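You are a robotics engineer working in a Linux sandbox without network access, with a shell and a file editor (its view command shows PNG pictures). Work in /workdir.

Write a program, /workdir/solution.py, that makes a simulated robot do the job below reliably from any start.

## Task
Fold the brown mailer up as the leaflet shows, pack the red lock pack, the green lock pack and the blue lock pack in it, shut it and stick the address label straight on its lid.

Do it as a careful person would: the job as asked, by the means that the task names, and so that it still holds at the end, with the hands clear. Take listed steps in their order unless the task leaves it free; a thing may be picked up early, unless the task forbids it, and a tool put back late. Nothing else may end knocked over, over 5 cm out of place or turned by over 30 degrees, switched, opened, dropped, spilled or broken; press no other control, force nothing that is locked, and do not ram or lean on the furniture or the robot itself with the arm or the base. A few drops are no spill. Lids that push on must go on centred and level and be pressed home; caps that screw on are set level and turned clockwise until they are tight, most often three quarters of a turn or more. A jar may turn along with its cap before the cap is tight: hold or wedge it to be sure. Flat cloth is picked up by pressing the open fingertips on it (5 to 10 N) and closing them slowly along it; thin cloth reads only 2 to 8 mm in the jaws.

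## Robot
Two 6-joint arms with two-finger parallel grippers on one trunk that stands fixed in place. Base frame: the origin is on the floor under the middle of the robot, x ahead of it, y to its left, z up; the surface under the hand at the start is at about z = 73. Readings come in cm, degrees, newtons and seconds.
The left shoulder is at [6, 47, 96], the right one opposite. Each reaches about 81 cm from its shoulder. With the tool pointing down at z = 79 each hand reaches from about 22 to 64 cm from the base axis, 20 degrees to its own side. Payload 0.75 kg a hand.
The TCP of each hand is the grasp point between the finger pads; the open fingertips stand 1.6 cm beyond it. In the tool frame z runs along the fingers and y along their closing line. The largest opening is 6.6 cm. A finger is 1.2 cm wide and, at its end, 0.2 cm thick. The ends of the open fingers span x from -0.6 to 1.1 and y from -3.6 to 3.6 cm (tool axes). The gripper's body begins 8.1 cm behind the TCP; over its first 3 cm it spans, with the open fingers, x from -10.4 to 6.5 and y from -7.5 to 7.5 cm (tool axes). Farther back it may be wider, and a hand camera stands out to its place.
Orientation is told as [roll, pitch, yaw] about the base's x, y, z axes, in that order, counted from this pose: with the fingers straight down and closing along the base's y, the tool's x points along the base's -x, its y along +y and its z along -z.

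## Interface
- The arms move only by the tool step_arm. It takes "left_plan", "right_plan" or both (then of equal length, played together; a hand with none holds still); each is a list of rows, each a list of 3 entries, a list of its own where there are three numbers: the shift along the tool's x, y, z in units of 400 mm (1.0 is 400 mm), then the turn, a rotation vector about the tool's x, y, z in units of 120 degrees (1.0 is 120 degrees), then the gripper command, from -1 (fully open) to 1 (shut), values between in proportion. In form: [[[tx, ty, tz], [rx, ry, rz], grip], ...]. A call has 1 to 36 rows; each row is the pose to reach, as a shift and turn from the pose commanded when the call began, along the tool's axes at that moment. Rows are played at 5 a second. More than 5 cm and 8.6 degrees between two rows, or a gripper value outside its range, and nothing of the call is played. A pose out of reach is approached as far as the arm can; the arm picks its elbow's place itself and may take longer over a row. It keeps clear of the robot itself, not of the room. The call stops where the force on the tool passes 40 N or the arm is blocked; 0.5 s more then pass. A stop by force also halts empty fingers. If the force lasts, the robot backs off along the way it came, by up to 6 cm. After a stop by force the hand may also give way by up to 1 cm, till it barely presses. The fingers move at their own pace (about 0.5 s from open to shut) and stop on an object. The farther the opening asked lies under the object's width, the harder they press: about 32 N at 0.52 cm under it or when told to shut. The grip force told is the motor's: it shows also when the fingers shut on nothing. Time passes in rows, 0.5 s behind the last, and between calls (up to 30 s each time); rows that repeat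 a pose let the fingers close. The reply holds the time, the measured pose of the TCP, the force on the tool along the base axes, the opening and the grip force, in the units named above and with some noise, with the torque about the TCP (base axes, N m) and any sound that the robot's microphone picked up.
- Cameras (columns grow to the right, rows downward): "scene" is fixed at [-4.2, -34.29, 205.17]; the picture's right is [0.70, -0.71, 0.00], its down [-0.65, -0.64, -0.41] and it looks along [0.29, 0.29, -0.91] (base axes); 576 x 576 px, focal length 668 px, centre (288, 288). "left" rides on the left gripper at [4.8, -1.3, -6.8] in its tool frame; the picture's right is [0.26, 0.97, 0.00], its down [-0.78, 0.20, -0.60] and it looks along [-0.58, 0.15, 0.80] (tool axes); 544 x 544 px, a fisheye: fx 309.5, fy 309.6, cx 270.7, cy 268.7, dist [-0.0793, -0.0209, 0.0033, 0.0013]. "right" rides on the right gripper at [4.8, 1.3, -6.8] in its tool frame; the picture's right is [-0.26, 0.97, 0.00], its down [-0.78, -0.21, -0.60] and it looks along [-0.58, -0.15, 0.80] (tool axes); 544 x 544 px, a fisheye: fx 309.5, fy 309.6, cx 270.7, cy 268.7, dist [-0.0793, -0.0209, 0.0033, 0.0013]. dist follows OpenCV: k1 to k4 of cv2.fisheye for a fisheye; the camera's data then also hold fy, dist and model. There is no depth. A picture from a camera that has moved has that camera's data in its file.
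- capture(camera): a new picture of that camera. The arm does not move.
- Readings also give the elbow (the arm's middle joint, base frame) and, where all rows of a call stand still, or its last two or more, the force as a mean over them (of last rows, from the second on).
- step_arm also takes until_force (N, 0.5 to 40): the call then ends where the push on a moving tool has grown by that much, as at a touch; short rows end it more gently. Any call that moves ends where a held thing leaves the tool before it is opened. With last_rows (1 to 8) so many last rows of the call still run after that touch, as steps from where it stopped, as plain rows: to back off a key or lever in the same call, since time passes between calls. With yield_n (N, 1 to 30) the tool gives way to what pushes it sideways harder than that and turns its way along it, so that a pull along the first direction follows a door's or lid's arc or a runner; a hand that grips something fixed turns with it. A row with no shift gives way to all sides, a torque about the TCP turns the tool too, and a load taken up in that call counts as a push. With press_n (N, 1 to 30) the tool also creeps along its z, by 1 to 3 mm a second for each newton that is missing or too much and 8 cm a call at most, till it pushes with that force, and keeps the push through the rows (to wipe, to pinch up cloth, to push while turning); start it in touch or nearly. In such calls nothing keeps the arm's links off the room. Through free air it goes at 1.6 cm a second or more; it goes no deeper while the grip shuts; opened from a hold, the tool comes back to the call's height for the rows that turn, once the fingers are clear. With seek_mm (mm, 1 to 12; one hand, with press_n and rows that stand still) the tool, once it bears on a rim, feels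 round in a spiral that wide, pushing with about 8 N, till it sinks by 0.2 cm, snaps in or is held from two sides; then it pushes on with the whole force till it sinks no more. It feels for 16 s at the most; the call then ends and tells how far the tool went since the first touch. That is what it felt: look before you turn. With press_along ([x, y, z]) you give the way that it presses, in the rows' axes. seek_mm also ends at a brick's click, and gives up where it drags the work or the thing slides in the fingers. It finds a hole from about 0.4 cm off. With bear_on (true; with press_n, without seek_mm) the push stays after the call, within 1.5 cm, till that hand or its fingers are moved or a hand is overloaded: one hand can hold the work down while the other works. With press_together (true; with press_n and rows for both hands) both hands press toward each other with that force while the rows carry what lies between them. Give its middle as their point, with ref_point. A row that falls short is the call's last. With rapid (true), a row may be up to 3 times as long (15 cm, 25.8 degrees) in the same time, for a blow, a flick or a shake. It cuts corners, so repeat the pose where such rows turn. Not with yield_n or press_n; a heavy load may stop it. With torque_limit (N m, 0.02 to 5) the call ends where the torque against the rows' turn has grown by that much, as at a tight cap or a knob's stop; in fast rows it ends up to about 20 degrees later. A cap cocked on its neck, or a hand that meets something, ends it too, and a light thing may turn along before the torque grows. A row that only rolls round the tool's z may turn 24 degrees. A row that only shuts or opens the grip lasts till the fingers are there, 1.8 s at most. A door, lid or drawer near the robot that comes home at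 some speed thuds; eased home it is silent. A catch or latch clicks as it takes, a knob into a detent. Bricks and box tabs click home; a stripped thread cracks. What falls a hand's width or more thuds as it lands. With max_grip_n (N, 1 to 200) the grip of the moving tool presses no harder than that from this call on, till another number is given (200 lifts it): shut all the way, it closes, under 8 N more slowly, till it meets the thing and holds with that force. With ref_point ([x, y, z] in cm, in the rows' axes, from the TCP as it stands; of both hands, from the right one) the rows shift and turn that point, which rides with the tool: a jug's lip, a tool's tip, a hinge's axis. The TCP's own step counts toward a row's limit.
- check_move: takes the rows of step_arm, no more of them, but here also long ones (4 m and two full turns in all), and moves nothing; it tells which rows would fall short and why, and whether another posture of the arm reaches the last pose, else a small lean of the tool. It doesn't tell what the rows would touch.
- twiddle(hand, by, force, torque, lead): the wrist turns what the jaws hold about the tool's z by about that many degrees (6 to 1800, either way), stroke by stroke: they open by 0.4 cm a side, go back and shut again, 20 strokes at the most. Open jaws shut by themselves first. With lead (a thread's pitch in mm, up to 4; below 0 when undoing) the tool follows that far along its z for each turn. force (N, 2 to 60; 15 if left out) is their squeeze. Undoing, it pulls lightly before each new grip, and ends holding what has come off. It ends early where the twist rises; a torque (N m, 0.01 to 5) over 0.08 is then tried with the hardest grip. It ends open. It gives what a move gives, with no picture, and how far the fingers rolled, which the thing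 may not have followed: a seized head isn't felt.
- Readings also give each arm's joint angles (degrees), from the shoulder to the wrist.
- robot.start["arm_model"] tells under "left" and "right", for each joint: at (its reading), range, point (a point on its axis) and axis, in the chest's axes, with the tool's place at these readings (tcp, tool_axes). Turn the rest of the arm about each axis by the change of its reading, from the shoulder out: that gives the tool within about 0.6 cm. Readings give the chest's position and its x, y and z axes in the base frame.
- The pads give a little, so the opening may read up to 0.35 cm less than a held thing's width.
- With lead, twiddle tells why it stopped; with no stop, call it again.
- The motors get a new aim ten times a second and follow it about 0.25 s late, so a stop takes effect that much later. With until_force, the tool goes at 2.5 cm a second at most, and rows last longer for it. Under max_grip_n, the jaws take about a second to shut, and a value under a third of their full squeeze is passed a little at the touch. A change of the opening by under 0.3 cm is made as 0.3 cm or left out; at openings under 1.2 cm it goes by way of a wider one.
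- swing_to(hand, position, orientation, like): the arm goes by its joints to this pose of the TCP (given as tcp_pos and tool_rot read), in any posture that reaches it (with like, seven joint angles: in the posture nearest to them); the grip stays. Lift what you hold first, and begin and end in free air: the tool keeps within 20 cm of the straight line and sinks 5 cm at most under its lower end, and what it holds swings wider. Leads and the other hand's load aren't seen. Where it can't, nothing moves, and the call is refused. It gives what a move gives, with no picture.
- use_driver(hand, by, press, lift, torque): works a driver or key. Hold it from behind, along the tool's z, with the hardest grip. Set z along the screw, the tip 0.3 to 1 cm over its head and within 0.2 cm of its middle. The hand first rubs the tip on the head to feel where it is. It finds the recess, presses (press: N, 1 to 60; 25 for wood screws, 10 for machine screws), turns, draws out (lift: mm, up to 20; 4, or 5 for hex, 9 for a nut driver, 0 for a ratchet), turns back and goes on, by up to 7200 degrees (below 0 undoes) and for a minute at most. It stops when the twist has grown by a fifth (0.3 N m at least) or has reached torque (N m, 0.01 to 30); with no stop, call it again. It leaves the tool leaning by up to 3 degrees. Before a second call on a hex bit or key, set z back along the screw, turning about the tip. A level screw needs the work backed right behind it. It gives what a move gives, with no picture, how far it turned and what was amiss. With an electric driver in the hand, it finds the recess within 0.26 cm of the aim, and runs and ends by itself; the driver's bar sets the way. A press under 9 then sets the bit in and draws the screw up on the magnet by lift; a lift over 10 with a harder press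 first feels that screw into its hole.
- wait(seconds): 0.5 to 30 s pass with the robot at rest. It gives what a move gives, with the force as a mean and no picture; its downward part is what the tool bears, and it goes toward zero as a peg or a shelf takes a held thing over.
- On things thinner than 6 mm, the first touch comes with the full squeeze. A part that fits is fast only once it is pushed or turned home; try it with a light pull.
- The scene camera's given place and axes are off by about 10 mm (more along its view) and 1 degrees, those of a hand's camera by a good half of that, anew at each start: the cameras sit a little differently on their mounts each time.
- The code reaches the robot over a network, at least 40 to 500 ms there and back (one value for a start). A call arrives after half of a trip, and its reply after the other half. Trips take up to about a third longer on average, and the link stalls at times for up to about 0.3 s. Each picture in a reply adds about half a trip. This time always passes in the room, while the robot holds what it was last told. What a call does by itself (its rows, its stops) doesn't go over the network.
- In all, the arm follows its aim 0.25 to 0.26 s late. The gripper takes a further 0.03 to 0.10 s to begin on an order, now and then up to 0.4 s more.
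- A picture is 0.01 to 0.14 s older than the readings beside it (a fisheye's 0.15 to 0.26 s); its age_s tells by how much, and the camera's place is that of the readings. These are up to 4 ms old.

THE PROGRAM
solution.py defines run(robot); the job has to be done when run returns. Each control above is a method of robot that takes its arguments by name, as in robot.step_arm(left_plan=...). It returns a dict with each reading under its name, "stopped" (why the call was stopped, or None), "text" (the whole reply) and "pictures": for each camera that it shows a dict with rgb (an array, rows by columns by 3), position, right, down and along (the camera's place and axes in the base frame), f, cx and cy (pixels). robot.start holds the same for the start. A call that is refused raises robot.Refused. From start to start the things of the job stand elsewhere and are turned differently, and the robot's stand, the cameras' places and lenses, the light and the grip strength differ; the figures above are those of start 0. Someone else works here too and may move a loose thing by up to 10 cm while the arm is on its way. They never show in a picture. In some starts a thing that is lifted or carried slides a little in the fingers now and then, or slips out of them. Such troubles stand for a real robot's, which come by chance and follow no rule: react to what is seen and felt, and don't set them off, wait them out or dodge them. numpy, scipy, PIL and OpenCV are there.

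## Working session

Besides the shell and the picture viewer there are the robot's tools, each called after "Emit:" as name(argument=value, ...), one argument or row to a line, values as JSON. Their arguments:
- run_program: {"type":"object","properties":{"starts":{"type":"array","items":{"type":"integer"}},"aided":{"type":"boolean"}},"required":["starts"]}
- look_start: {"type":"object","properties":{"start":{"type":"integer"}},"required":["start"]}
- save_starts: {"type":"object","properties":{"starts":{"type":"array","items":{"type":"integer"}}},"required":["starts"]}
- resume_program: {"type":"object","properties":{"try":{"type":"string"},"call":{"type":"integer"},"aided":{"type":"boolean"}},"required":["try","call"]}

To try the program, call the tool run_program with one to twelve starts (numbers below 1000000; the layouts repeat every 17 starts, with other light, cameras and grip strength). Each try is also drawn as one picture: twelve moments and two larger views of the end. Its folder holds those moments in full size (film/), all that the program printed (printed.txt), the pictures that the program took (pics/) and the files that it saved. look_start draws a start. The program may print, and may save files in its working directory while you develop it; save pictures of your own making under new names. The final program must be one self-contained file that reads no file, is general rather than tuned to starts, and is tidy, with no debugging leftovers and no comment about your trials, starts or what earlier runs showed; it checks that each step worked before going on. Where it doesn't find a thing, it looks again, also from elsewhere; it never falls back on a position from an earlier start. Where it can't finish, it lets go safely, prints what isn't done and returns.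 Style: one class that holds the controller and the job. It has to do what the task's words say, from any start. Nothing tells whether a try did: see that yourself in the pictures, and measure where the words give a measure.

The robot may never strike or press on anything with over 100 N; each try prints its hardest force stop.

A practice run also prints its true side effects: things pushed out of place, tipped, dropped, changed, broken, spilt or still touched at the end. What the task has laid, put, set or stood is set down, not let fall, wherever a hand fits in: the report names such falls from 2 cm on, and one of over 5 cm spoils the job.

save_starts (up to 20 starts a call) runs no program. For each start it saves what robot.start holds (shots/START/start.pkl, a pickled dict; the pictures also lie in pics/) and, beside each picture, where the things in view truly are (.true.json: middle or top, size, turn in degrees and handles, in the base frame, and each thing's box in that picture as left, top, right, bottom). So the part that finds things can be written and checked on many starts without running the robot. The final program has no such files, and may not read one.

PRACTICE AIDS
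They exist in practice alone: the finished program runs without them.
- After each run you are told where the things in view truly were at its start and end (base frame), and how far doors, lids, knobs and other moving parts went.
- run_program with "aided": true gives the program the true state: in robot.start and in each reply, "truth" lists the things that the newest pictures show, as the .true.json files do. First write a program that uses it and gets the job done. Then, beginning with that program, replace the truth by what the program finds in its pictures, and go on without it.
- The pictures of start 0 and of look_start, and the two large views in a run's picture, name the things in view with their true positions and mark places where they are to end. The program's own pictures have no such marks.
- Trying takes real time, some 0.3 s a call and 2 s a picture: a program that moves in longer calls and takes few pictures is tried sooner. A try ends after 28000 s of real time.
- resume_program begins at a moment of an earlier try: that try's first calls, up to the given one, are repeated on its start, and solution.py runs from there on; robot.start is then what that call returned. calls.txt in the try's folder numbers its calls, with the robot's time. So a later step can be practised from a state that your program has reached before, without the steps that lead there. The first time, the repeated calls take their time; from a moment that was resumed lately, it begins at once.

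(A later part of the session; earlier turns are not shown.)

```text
truly, parts that move: brown mailer right inner wall turns from 90 (shut) to 0 (open) degrees: 0 at the start, 0 to 109.5 on the way, 98.8 at the end; brown mailer right wall top turns from 90 (shut) to 0 (open) degrees: 0 at the start, -2.8 to 98.2 on the way, 80.4 at the end; brown mailer right back ear turns from 90 (shut) to 0 (open) degrees: 0 at the start, -45.2 to 136.2 on the way, 89.5 at the end; brown mailer right outer wall turns from 90 (shut) to 0 (open) degrees: -0 at the start, -0.3 to 90.4 on the way, 89.6 at the end; brown mailer right lid wing turns from 90 (shut) to 0 (open) degrees: 0 at the start, 0 to 172 on the way, 103.1 at the end; brown mailer left back ear turns from 90 (shut) to 0 (open) degrees: 0 at the start, -78.8 to 149.5 on the way, 89.5 at the end; brown mailer left wall top turns from 90 (shut) to 0 (open) degrees: 0 at the start, -0.7 to 95.2 on the way, 82.2 at the end; brown mailer left inner wall turns from 90 (shut) to 0 (open) degrees: 0 at the start, 0 to 109.3 on the way, 97.1 at the end
The mailer is folded, packed, shut and labelled.

start 123: the program ran to its end; ended at 931 s after 422 calls; force stops 0; side effects: none; picture: runs/105_start123/film.png
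truly, at the start (base frame, cm): brown mailer middle [28.7, -3.6, 73.1], turned -103.0 degrees; red lock pack middle [26.3, 26.7, 74.0], turned -96.0 degrees; brown mailer inside top [29.1, -3.6, 73.3], turned -103.0 degrees; green lock pack middle [37.5, 25.1, 74.0], turned 89.0 degrees; blue lock pack middle [45.9, 14.7, 74.0], turned -88.0 degrees; address label middle [49.5, -35.0, 80.5], turned -111.0 degrees; brown mailer right back ear middle [34.7, -16.9, 73.1], turned to 0.0 degrees (shut 90.0, open 0.0); brown mailer right lid wing middle [43.8, -17.9, 73.1], turned to 0.0 degrees (shut 90.0, open 0.0); brown mailer back wall middle [37.5, -5.6, 73.1], turned to -0.0 degrees (shut 90.0, open 0.0); brown mailer lid middle [46.2, -7.6, 73.1], turned to -0.0 degrees (shut 90.0, open 0.0); brown mailer right outer wall middle [25.8, -15.7, 73.1], turned to -0.0 degrees (shut 90.0, open 0.0); brown mailer right wall top middle [25.0, -19.1, 73.1], turned to 0.0 degrees (shut 90.0, open 0.0); brown mailer right inner wall middle [24.3, -22.5, 73.1], turned to 0.0 degrees (shut 90.0, open 0.0); brown mailer tuck flap middle [54.5, -9.6, 73.1], turned to -0.0 degrees (shut 90.0, open 0.0); brown mailer left inner wall middle [33.1, 15.4, 73.1], turned to 0.0 degrees (shut 90.0, open 0.0); brown mailer right front ear middle [17.4, -12.8, 73.1], turned to -0.0 degrees (shut 90.0, open 0.0)
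truly, at the end (base frame, cm): brown mailer middle [39.3, 0.5, 73.1], turned -90.0 degrees; address label middle [39.2, -1.8, 79.4], turned -90.0 degrees; brown mailer right wall top middle [39.4, -8.5, 79.5], turned to 80.1 degrees (shut 90.0, open 0.0); brown mailer left wall top middle [39.2, 9.5, 79.5], turned to 82.4 degrees (shut 90.0, open 0.0); brown mailer right outer wall middle [39.4, -8.9, 76.3], turned to 89.6 degrees (shut 90.0, open 0.0); brown mailer right inner wall middle [39.4, -8.2, 76.5], turned to 99.2 degrees (shut 90.0, open 0.0); brown mailer right lid wing middle [39.4, -7.2, 76.9], turned to 103.1 degrees (shut 90.0, open 0.0); brown mailer left outer wall middle [39.2, 9.8, 76.3], turned to 89.6 degrees (shut 90.0, open 0.0); brown mailer left lid wing middle [39.3, 8.6, 76.9], turned to 90.9 degrees (shut 90.0, open 0.0); brown mailer left inner wall middle [39.2, 9.1, 76.4], turned to 96.9 degrees (shut 90.0, open 0.0); brown mailer left front ear middle [35.9, 9.5, 76.2], turned to 89.5 degrees (shut 90.0, open 0.0); brown mailer lid middle [39.3, 0.5, 79.2], turned to 91.5 degrees (shut 90.0, open 0.0); brown mailer back wall middle [45.1, 0.5, 76.3], turned to 90.8 degrees (shut 90.0, open 0.0); brown mailer tuck flap middle [33.7, 0.4, 76.2], turned to 88.1 degrees (shut 90.0, open 0.0); brown mailer front wall middle [33.4, 0.4, 76.3], turned to 89.5 degrees (shut 90.0, open 0.0); label feeder middle [53.1, -36.4, 76.7], turned -111.0 degrees
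truly, parts that move: brown mailer right back ear turns from 90 (shut) to 0 (open) degrees: 0 at the start, -56.9 to 141.9 on the way, 89.5 at the end; brown mailer right lid wing turns from 90 (shut) to 0 (open) degrees: 0 at the start, 0 to 172 on the way, 103.1 at the end; brown mailer back wall turns from 90 (shut) to 0 (open) degrees: -0 at the start, -0.1 to 104.4 on the way, 90.8 at the end; brown mailer lid turns from 90 (shut) to 0 (open) degrees: -0 at the start, -63 to 91.5 on the way, 91.5 at the end; brown mailer right outer wall turns from 90 (shut) to 0 (open) degrees: -0 at the start, -0.2 to 90.4 on the way, 89.6 at the end; brown mailer right wall top turns from 90 (shut) to 0 (open) degrees: 0 at the start, -0.4 to 98.6 on the way, 80.1 at the end; brown mailer right inner wall turns from 90 (shut) to 0 (open) degrees: 0 at the start, 0 to 110.1 on the way, 99.2 at the end; brown mailer tuck flap turns from 90 (shut) to 0 (open) degrees: -0 at the start, -0 to 115.1 on the way, 88.1 at the end
The mailer is folded, packed, shut and labelled.
```

```bash
cd /workdir; cat lib/pv.py; for s in 112 114 118 119; do echo "== $s"; ls runs/105_start$s/pics | grep png | tr '\n' ' ' | sed 's/.png//g; s/_left/L/g; s/_right/R/g'; echo; done; tail -5 runs/105_start119/calls.txt
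```

```text
import sys,glob
from PIL import Image, ImageDraw
d=glob.glob(f'/workdir/runs/{sys.argv[1].split("_")[0].zfill(3)}_start{sys.argv[1].split("_")[1]}')[0]
ids=eval(sys.argv[2]); cols=int(sys.argv[3]); size=int(sys.argv[4])
fs=[f for i in ids for f in sorted(glob.glob(f'{d}/pics/{i:03d}_*.png'))]
im=Image.new('RGB',(cols*size,-(-len(fs)//cols)*size))
for k,f in enumerate(fs):
    p=Image.open(f).convert('RGB').resize((size,size),Image.LANCZOS); ImageDraw.Draw(p).text((3,3),f.split('/')[-1],fill=(255,255,0)); im.paste(p,(k%cols*size,k//cols*size))
im.save('/workdir/tmp/a.png')
== 112
000L 000R 000_scene 002L 003R 006L 007R 009L 010R 013L 014R 016L 017R 020L 022R 025R 027L 046L 047R 055L 056R 059L 074L 075R 090L 091R 106L 107R 120L 121R 128L 129R 136L 137R 149L 150R 164L 165R 177L 178R 195L 196R 203L 204R 230L 231R 238L 239R 250L 251R 262L 263R 274L 275R 289L 290R 293L 313L 314R 320R 329R 344R 348L 349R 352L 365L 370R 372R 
== 114
000L 000R 000_scene 002L 003R 005L 007R 009L 010R 013L 014R 016L 017R 020L 022R 025L 026R 034L 035R 043L 044R 046L 062L 080L 094L 095R 108L 109R 122L 123R 130L 131R 144L 145R 162L 163R 170L 171R 202L 203R 210L 211R 222L 223R 235L 236R 247L 248R 259L 260R 271L 272R 283L 284R 295L 296R 306L 307R 318L 319R 332L 333R 346L 347R 356L 357R 367L 368R 380L 381R 391L 392R 401L 402R 415L 416R 425L 426R 438L 439R 
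== 118
000L 000R 000_scene 002L 003R 005L 006R 009L 010R 012L 013R 016L 017R 020L 022R 025L 043L 061L 078L 079R 087L 088R 090L 091R 106L 107R 123L 124R 131L 132R 147L 148R 162L 163R 177L 178R 
== 119
000L 000R 000_scene 002L 003R 006L 007R 009L 010R 013L 015R 017L 018R 021L 023R 026L 041L 056L 057R 066L 067R 070L 086L 087R 101L 102R 115L 116R 123L 125R 132L 133R 145L 146R 163L 164R 171L 172R 198L 199R 206L 207R 218L 219R 230L 231R 242L 243R 258L 259R 262L 280L 281R 287R 296R 313R 317L 318R 321L 329R 339L 343L 348R 360L 364L 369R 380L 383L 384R 412L 413R 418L 419R 424L 425R 442L 443R 448L 449R 452R 460L 
411 1055.3 s step_arm
412 1057.6 s step_arm
413 1062.3 s step_arm
414 1064.0 s step_arm
415 1070.1 s step_arm
```

Emit:
save_starts(
  starts=[112,114,118],
)

```text
shots/112: start.pkl, pics/000_scene.true.json, pics/000_right.true.json, pics/000_left.true.json
shots/114: start.pkl, pics/000_scene.true.json, pics/000_right.true.json, pics/000_left.true.json
shots/118: start.pkl, pics/000_scene.true.json, pics/000_right.true.json, pics/000_left.true.json
```

View /workdir/runs/105_start118/film.png

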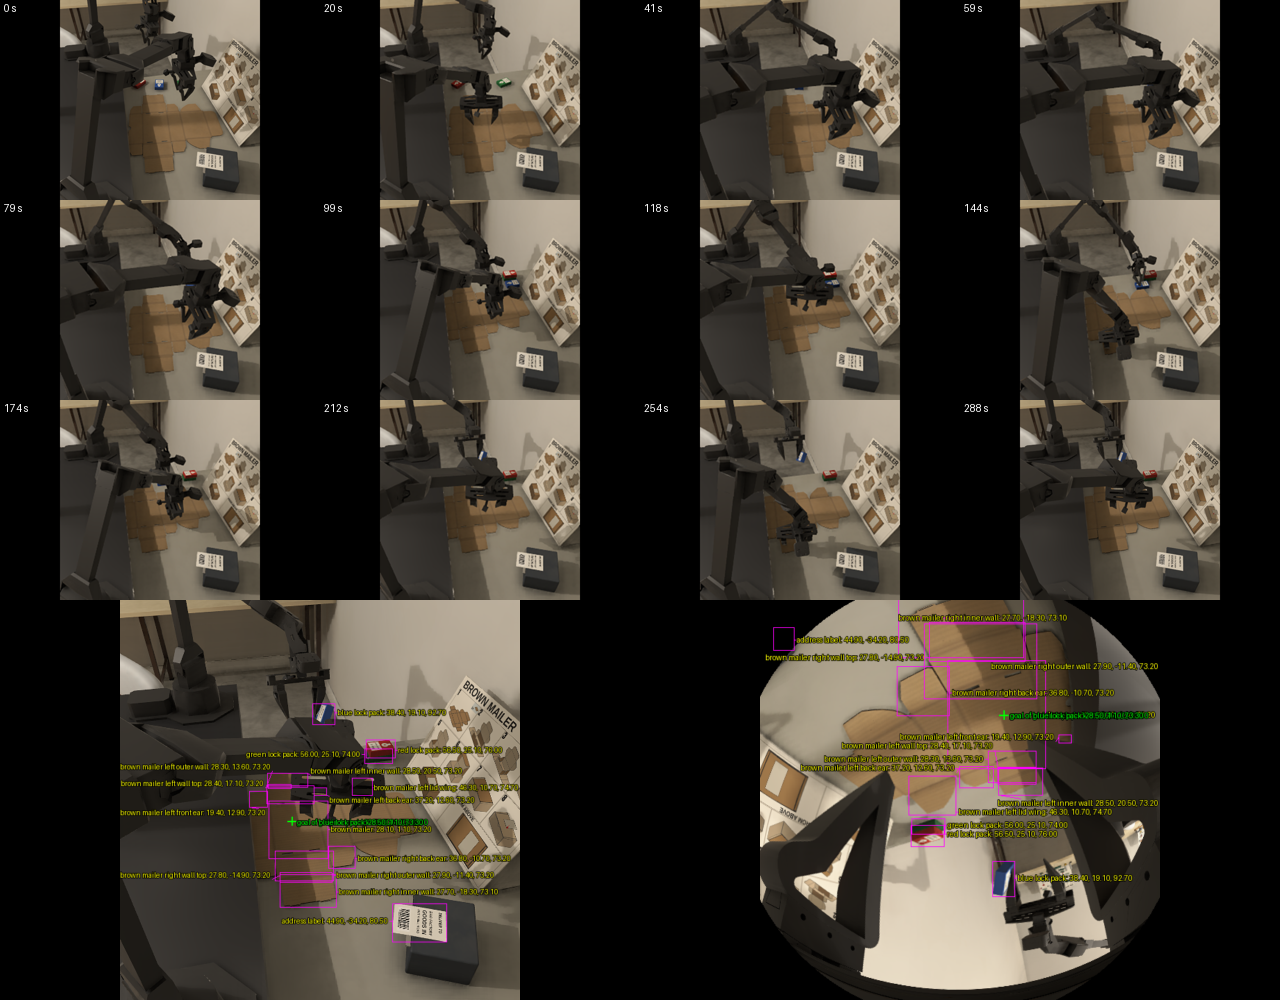

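```bash
cd /workdir && python3 lib/pv.py 105_118 "[20,25,43,61,78,79,87,88,90,106,107,123,124,131,132,147]" 4 390; awk '{printf "%s:%s%s ", $1,$2,substr($4,1,1)}' runs/105_start118/calls.txt
```

```text
1:1.6s 2:1.6c 3:1.8c 4:4.6s 5:4.6c 6:4.7c 7:7.8s 8:7.8c 9:7.9c 10:12.2s 11:12.2c 12:12.3c 13:14.6s 14:14.6c 15:14.7c 16:20.5s 17:20.5c 18:24.1s 19:24.1c 20:30.7s 21:30.8c 22:31.8s 23:32.6s 24:33.6s 25:34.9s 26:35.9s 27:36.6s 28:38.0s 29:38.8s 30:39.5s 31:40.3s 32:41.4s 33:42.8s 34:44.0s 35:48.0s 36:48.1c 37:49.1s 38:49.9s 39:50.8s 40:52.2s 41:52.9s 42:53.7s 43:57.3s 44:58.0s 45:58.8s 46:59.6s 47:60.7s 48:62.1s 49:63.4s 50:66.7s 51:66.7c 52:68.0s 53:68.8s 54:69.5s 55:70.5s 56:71.8s 57:72.6s 58:73.3s 59:79.4s 60:80.2s 61:81.3s 62:82.7s 63:83.8s 64:88.0s 65:88.1c 66:88.2c 67:92.3s 68:93.7s 69:97.1s 70:98.8s 71:102.3s 72:102.4c 73:102.5c 74:103.6s 75:103.7c 76:103.8c 77:107.9s 78:108.7s 79:109.4s 80:111.0s 81:111.7s 82:112.7s 83:118.2s 84:122.0s 85:123.6s 86:125.3s 87:129.1s 88:129.2c 89:129.3c 90:135.8s 91:137.2s 92:138.9s 93:140.1s 94:144.1s 95:144.8s 96:145.6s 97:152.6s 98:155.9s 99:157.9s 100:164.1s 101:164.2c 102:164.3c 103:169.3s 104:170.6s 105:172.4s 106:173.9s 107:177.5s 108:177.6c 109:177.7c 110:184.2s 111:185.6s 112:187.3s 113:188.5s 114:192.3s 115:193.1s 116:193.8s 117:200.8s 118:204.2s 119:206.2s 120:212.4s 121:212.4c 122:212.5c 123:219.2s 124:220.6s 125:222.3s 126:223.5s 127:227.5s 128:228.2s 129:229.0s 130:236.0s 131:239.4s 132:241.3s 133:247.5s 134:247.6c 135:247.7c 136:254.4s 137:255.8s 138:257.5s 139:258.7s 140:262.7s 141:263.9s 142:265.2s 143:272.2s 144:275.7s 145:277.5s 146:283.7s 147:283.7c 148:283.8c 149:286.1s 150:287.5s 
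```

View /workdir/tmp/a.png

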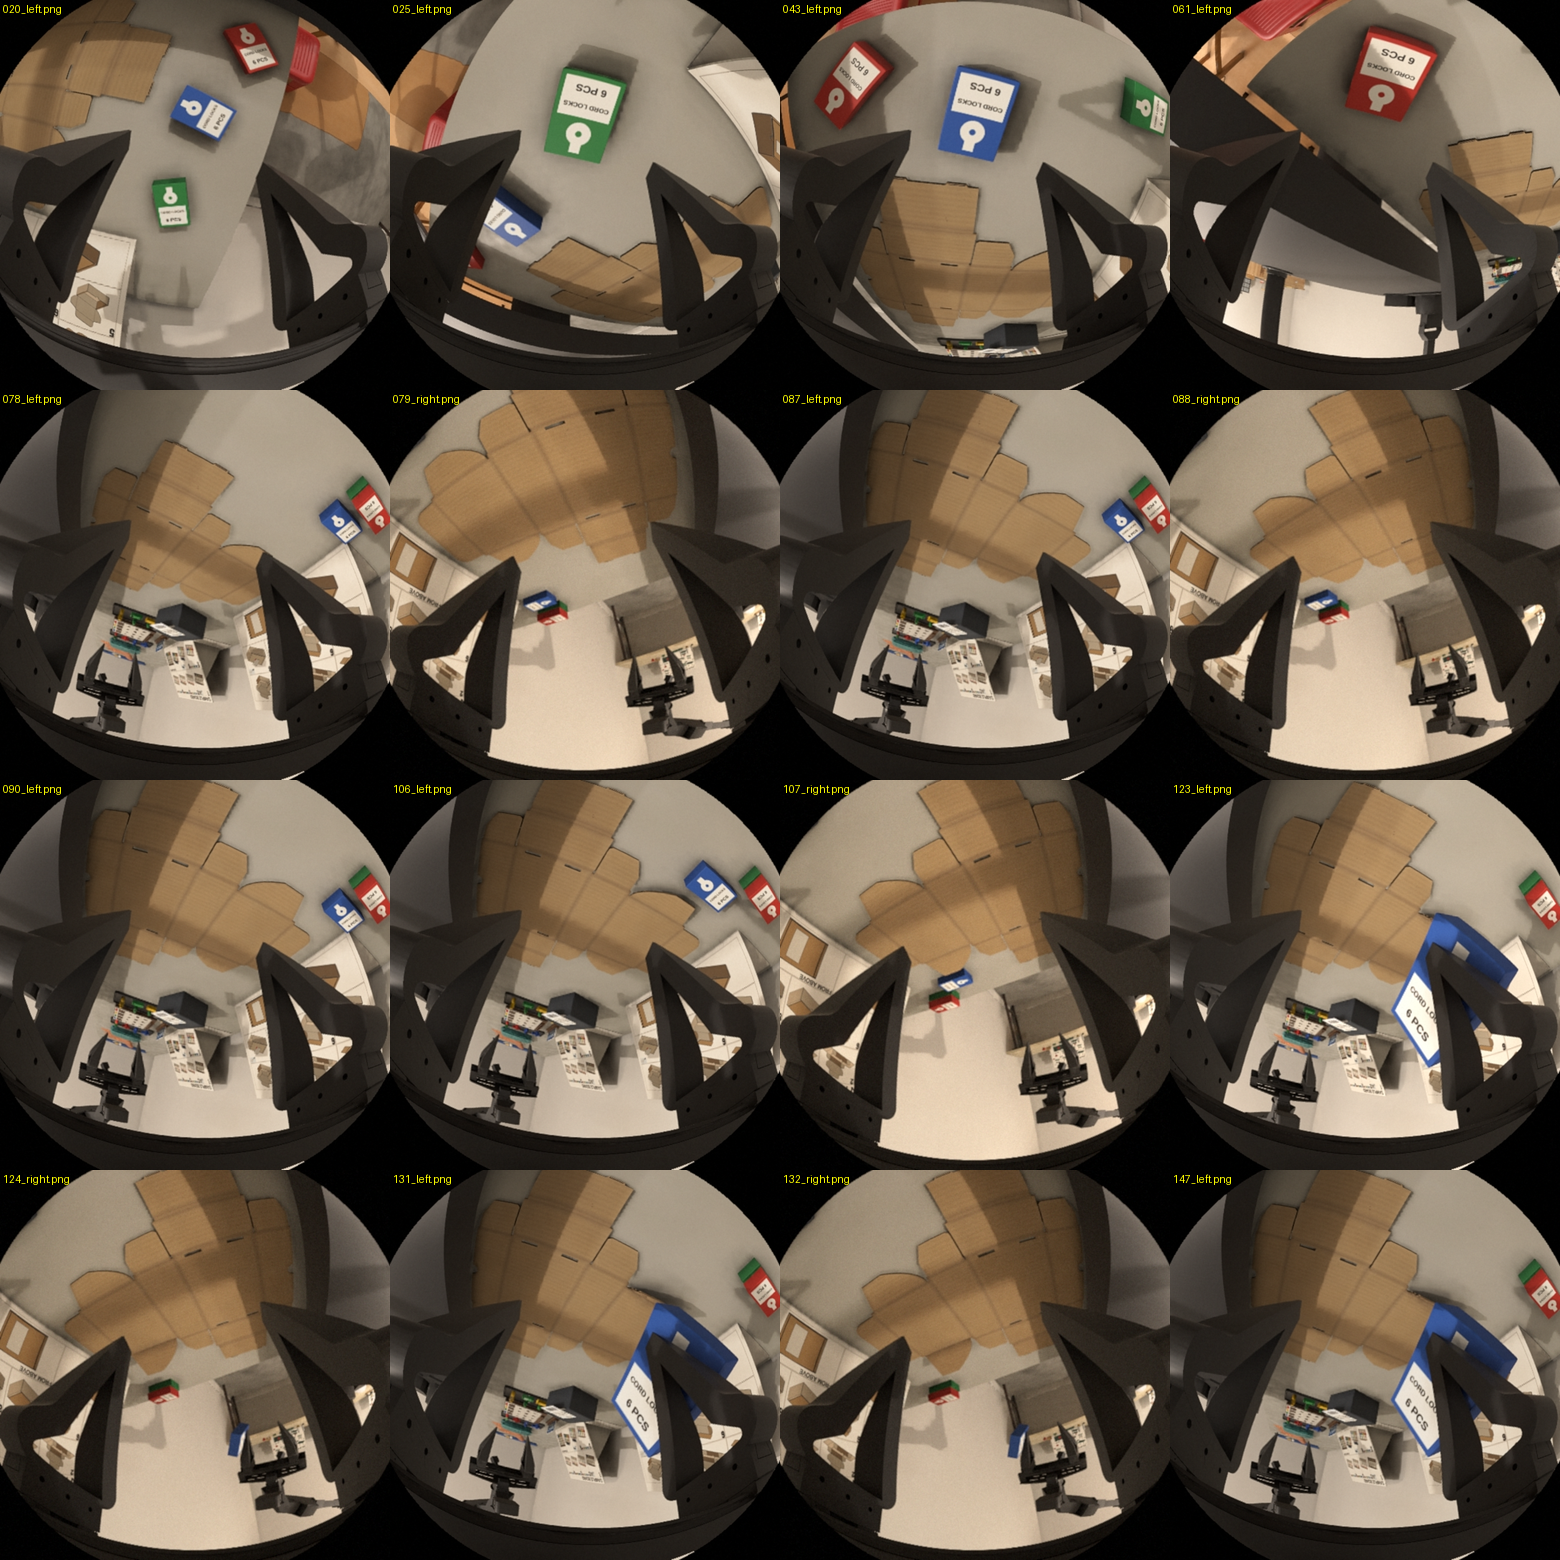

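```bash
cd /workdir && python3 lib/pv.py 105_112 "[27,46,59,313,314,320,329,344,348,349,352,365,370,372]" 4 390; cp tmp/a.png tmp/b.png; awk '$1>262{printf "%s:%s%s ", $1,$2,substr($4,1,1)}' runs/105_start112/calls.txt; ls runs/105_start112/film
```

```text
263:621.2s 264:623.2s 265:625.2s 266:626.6s 267:628.2s 268:634.5s 269:634.6c 270:634.9c 271:639.1s 272:640.5s 273:642.3s 274:645.4s 275:645.5c 276:649.6s 277:654.4s 278:656.3s 279:659.1s 280:666.4s 281:668.4s 282:671.6s 283:671.7c 284:676.1s 285:682.8s 286:685.0s 287:687.0s 288:690.1s 289:692.3s 290:695.0s 291:696.4s 292:698.2s 293:700.9s 294:702.9s 295:704.9s 296:708.5s 297:708.6c 298:711.6s 299:713.4s 300:717.0s 301:717.1c 302:717.3c 303:722.1s 304:729.8s 305:729.9c 306:731.0s 307:732.0s 308:733.5s 309:734.6s 310:735.4s 311:741.5s 312:742.5s 313:743.7s 314:745.1s 315:746.3s 316:749.0s 317:749.1c 318:750.3s 319:751.3s 320:752.7s 321:753.5s 322:753.6c 323:755.0s 324:755.1c 325:756.4s 326:758.9s 327:760.8s 328:764.3s 00_0s.png
01_27s.png
02_68s.png
03_94s.png
04_124s.png
05_167s.png
06_246s.png
07_310s.png
08_387s.png
09_481s.png
10_668s.png
11_764s.png
```

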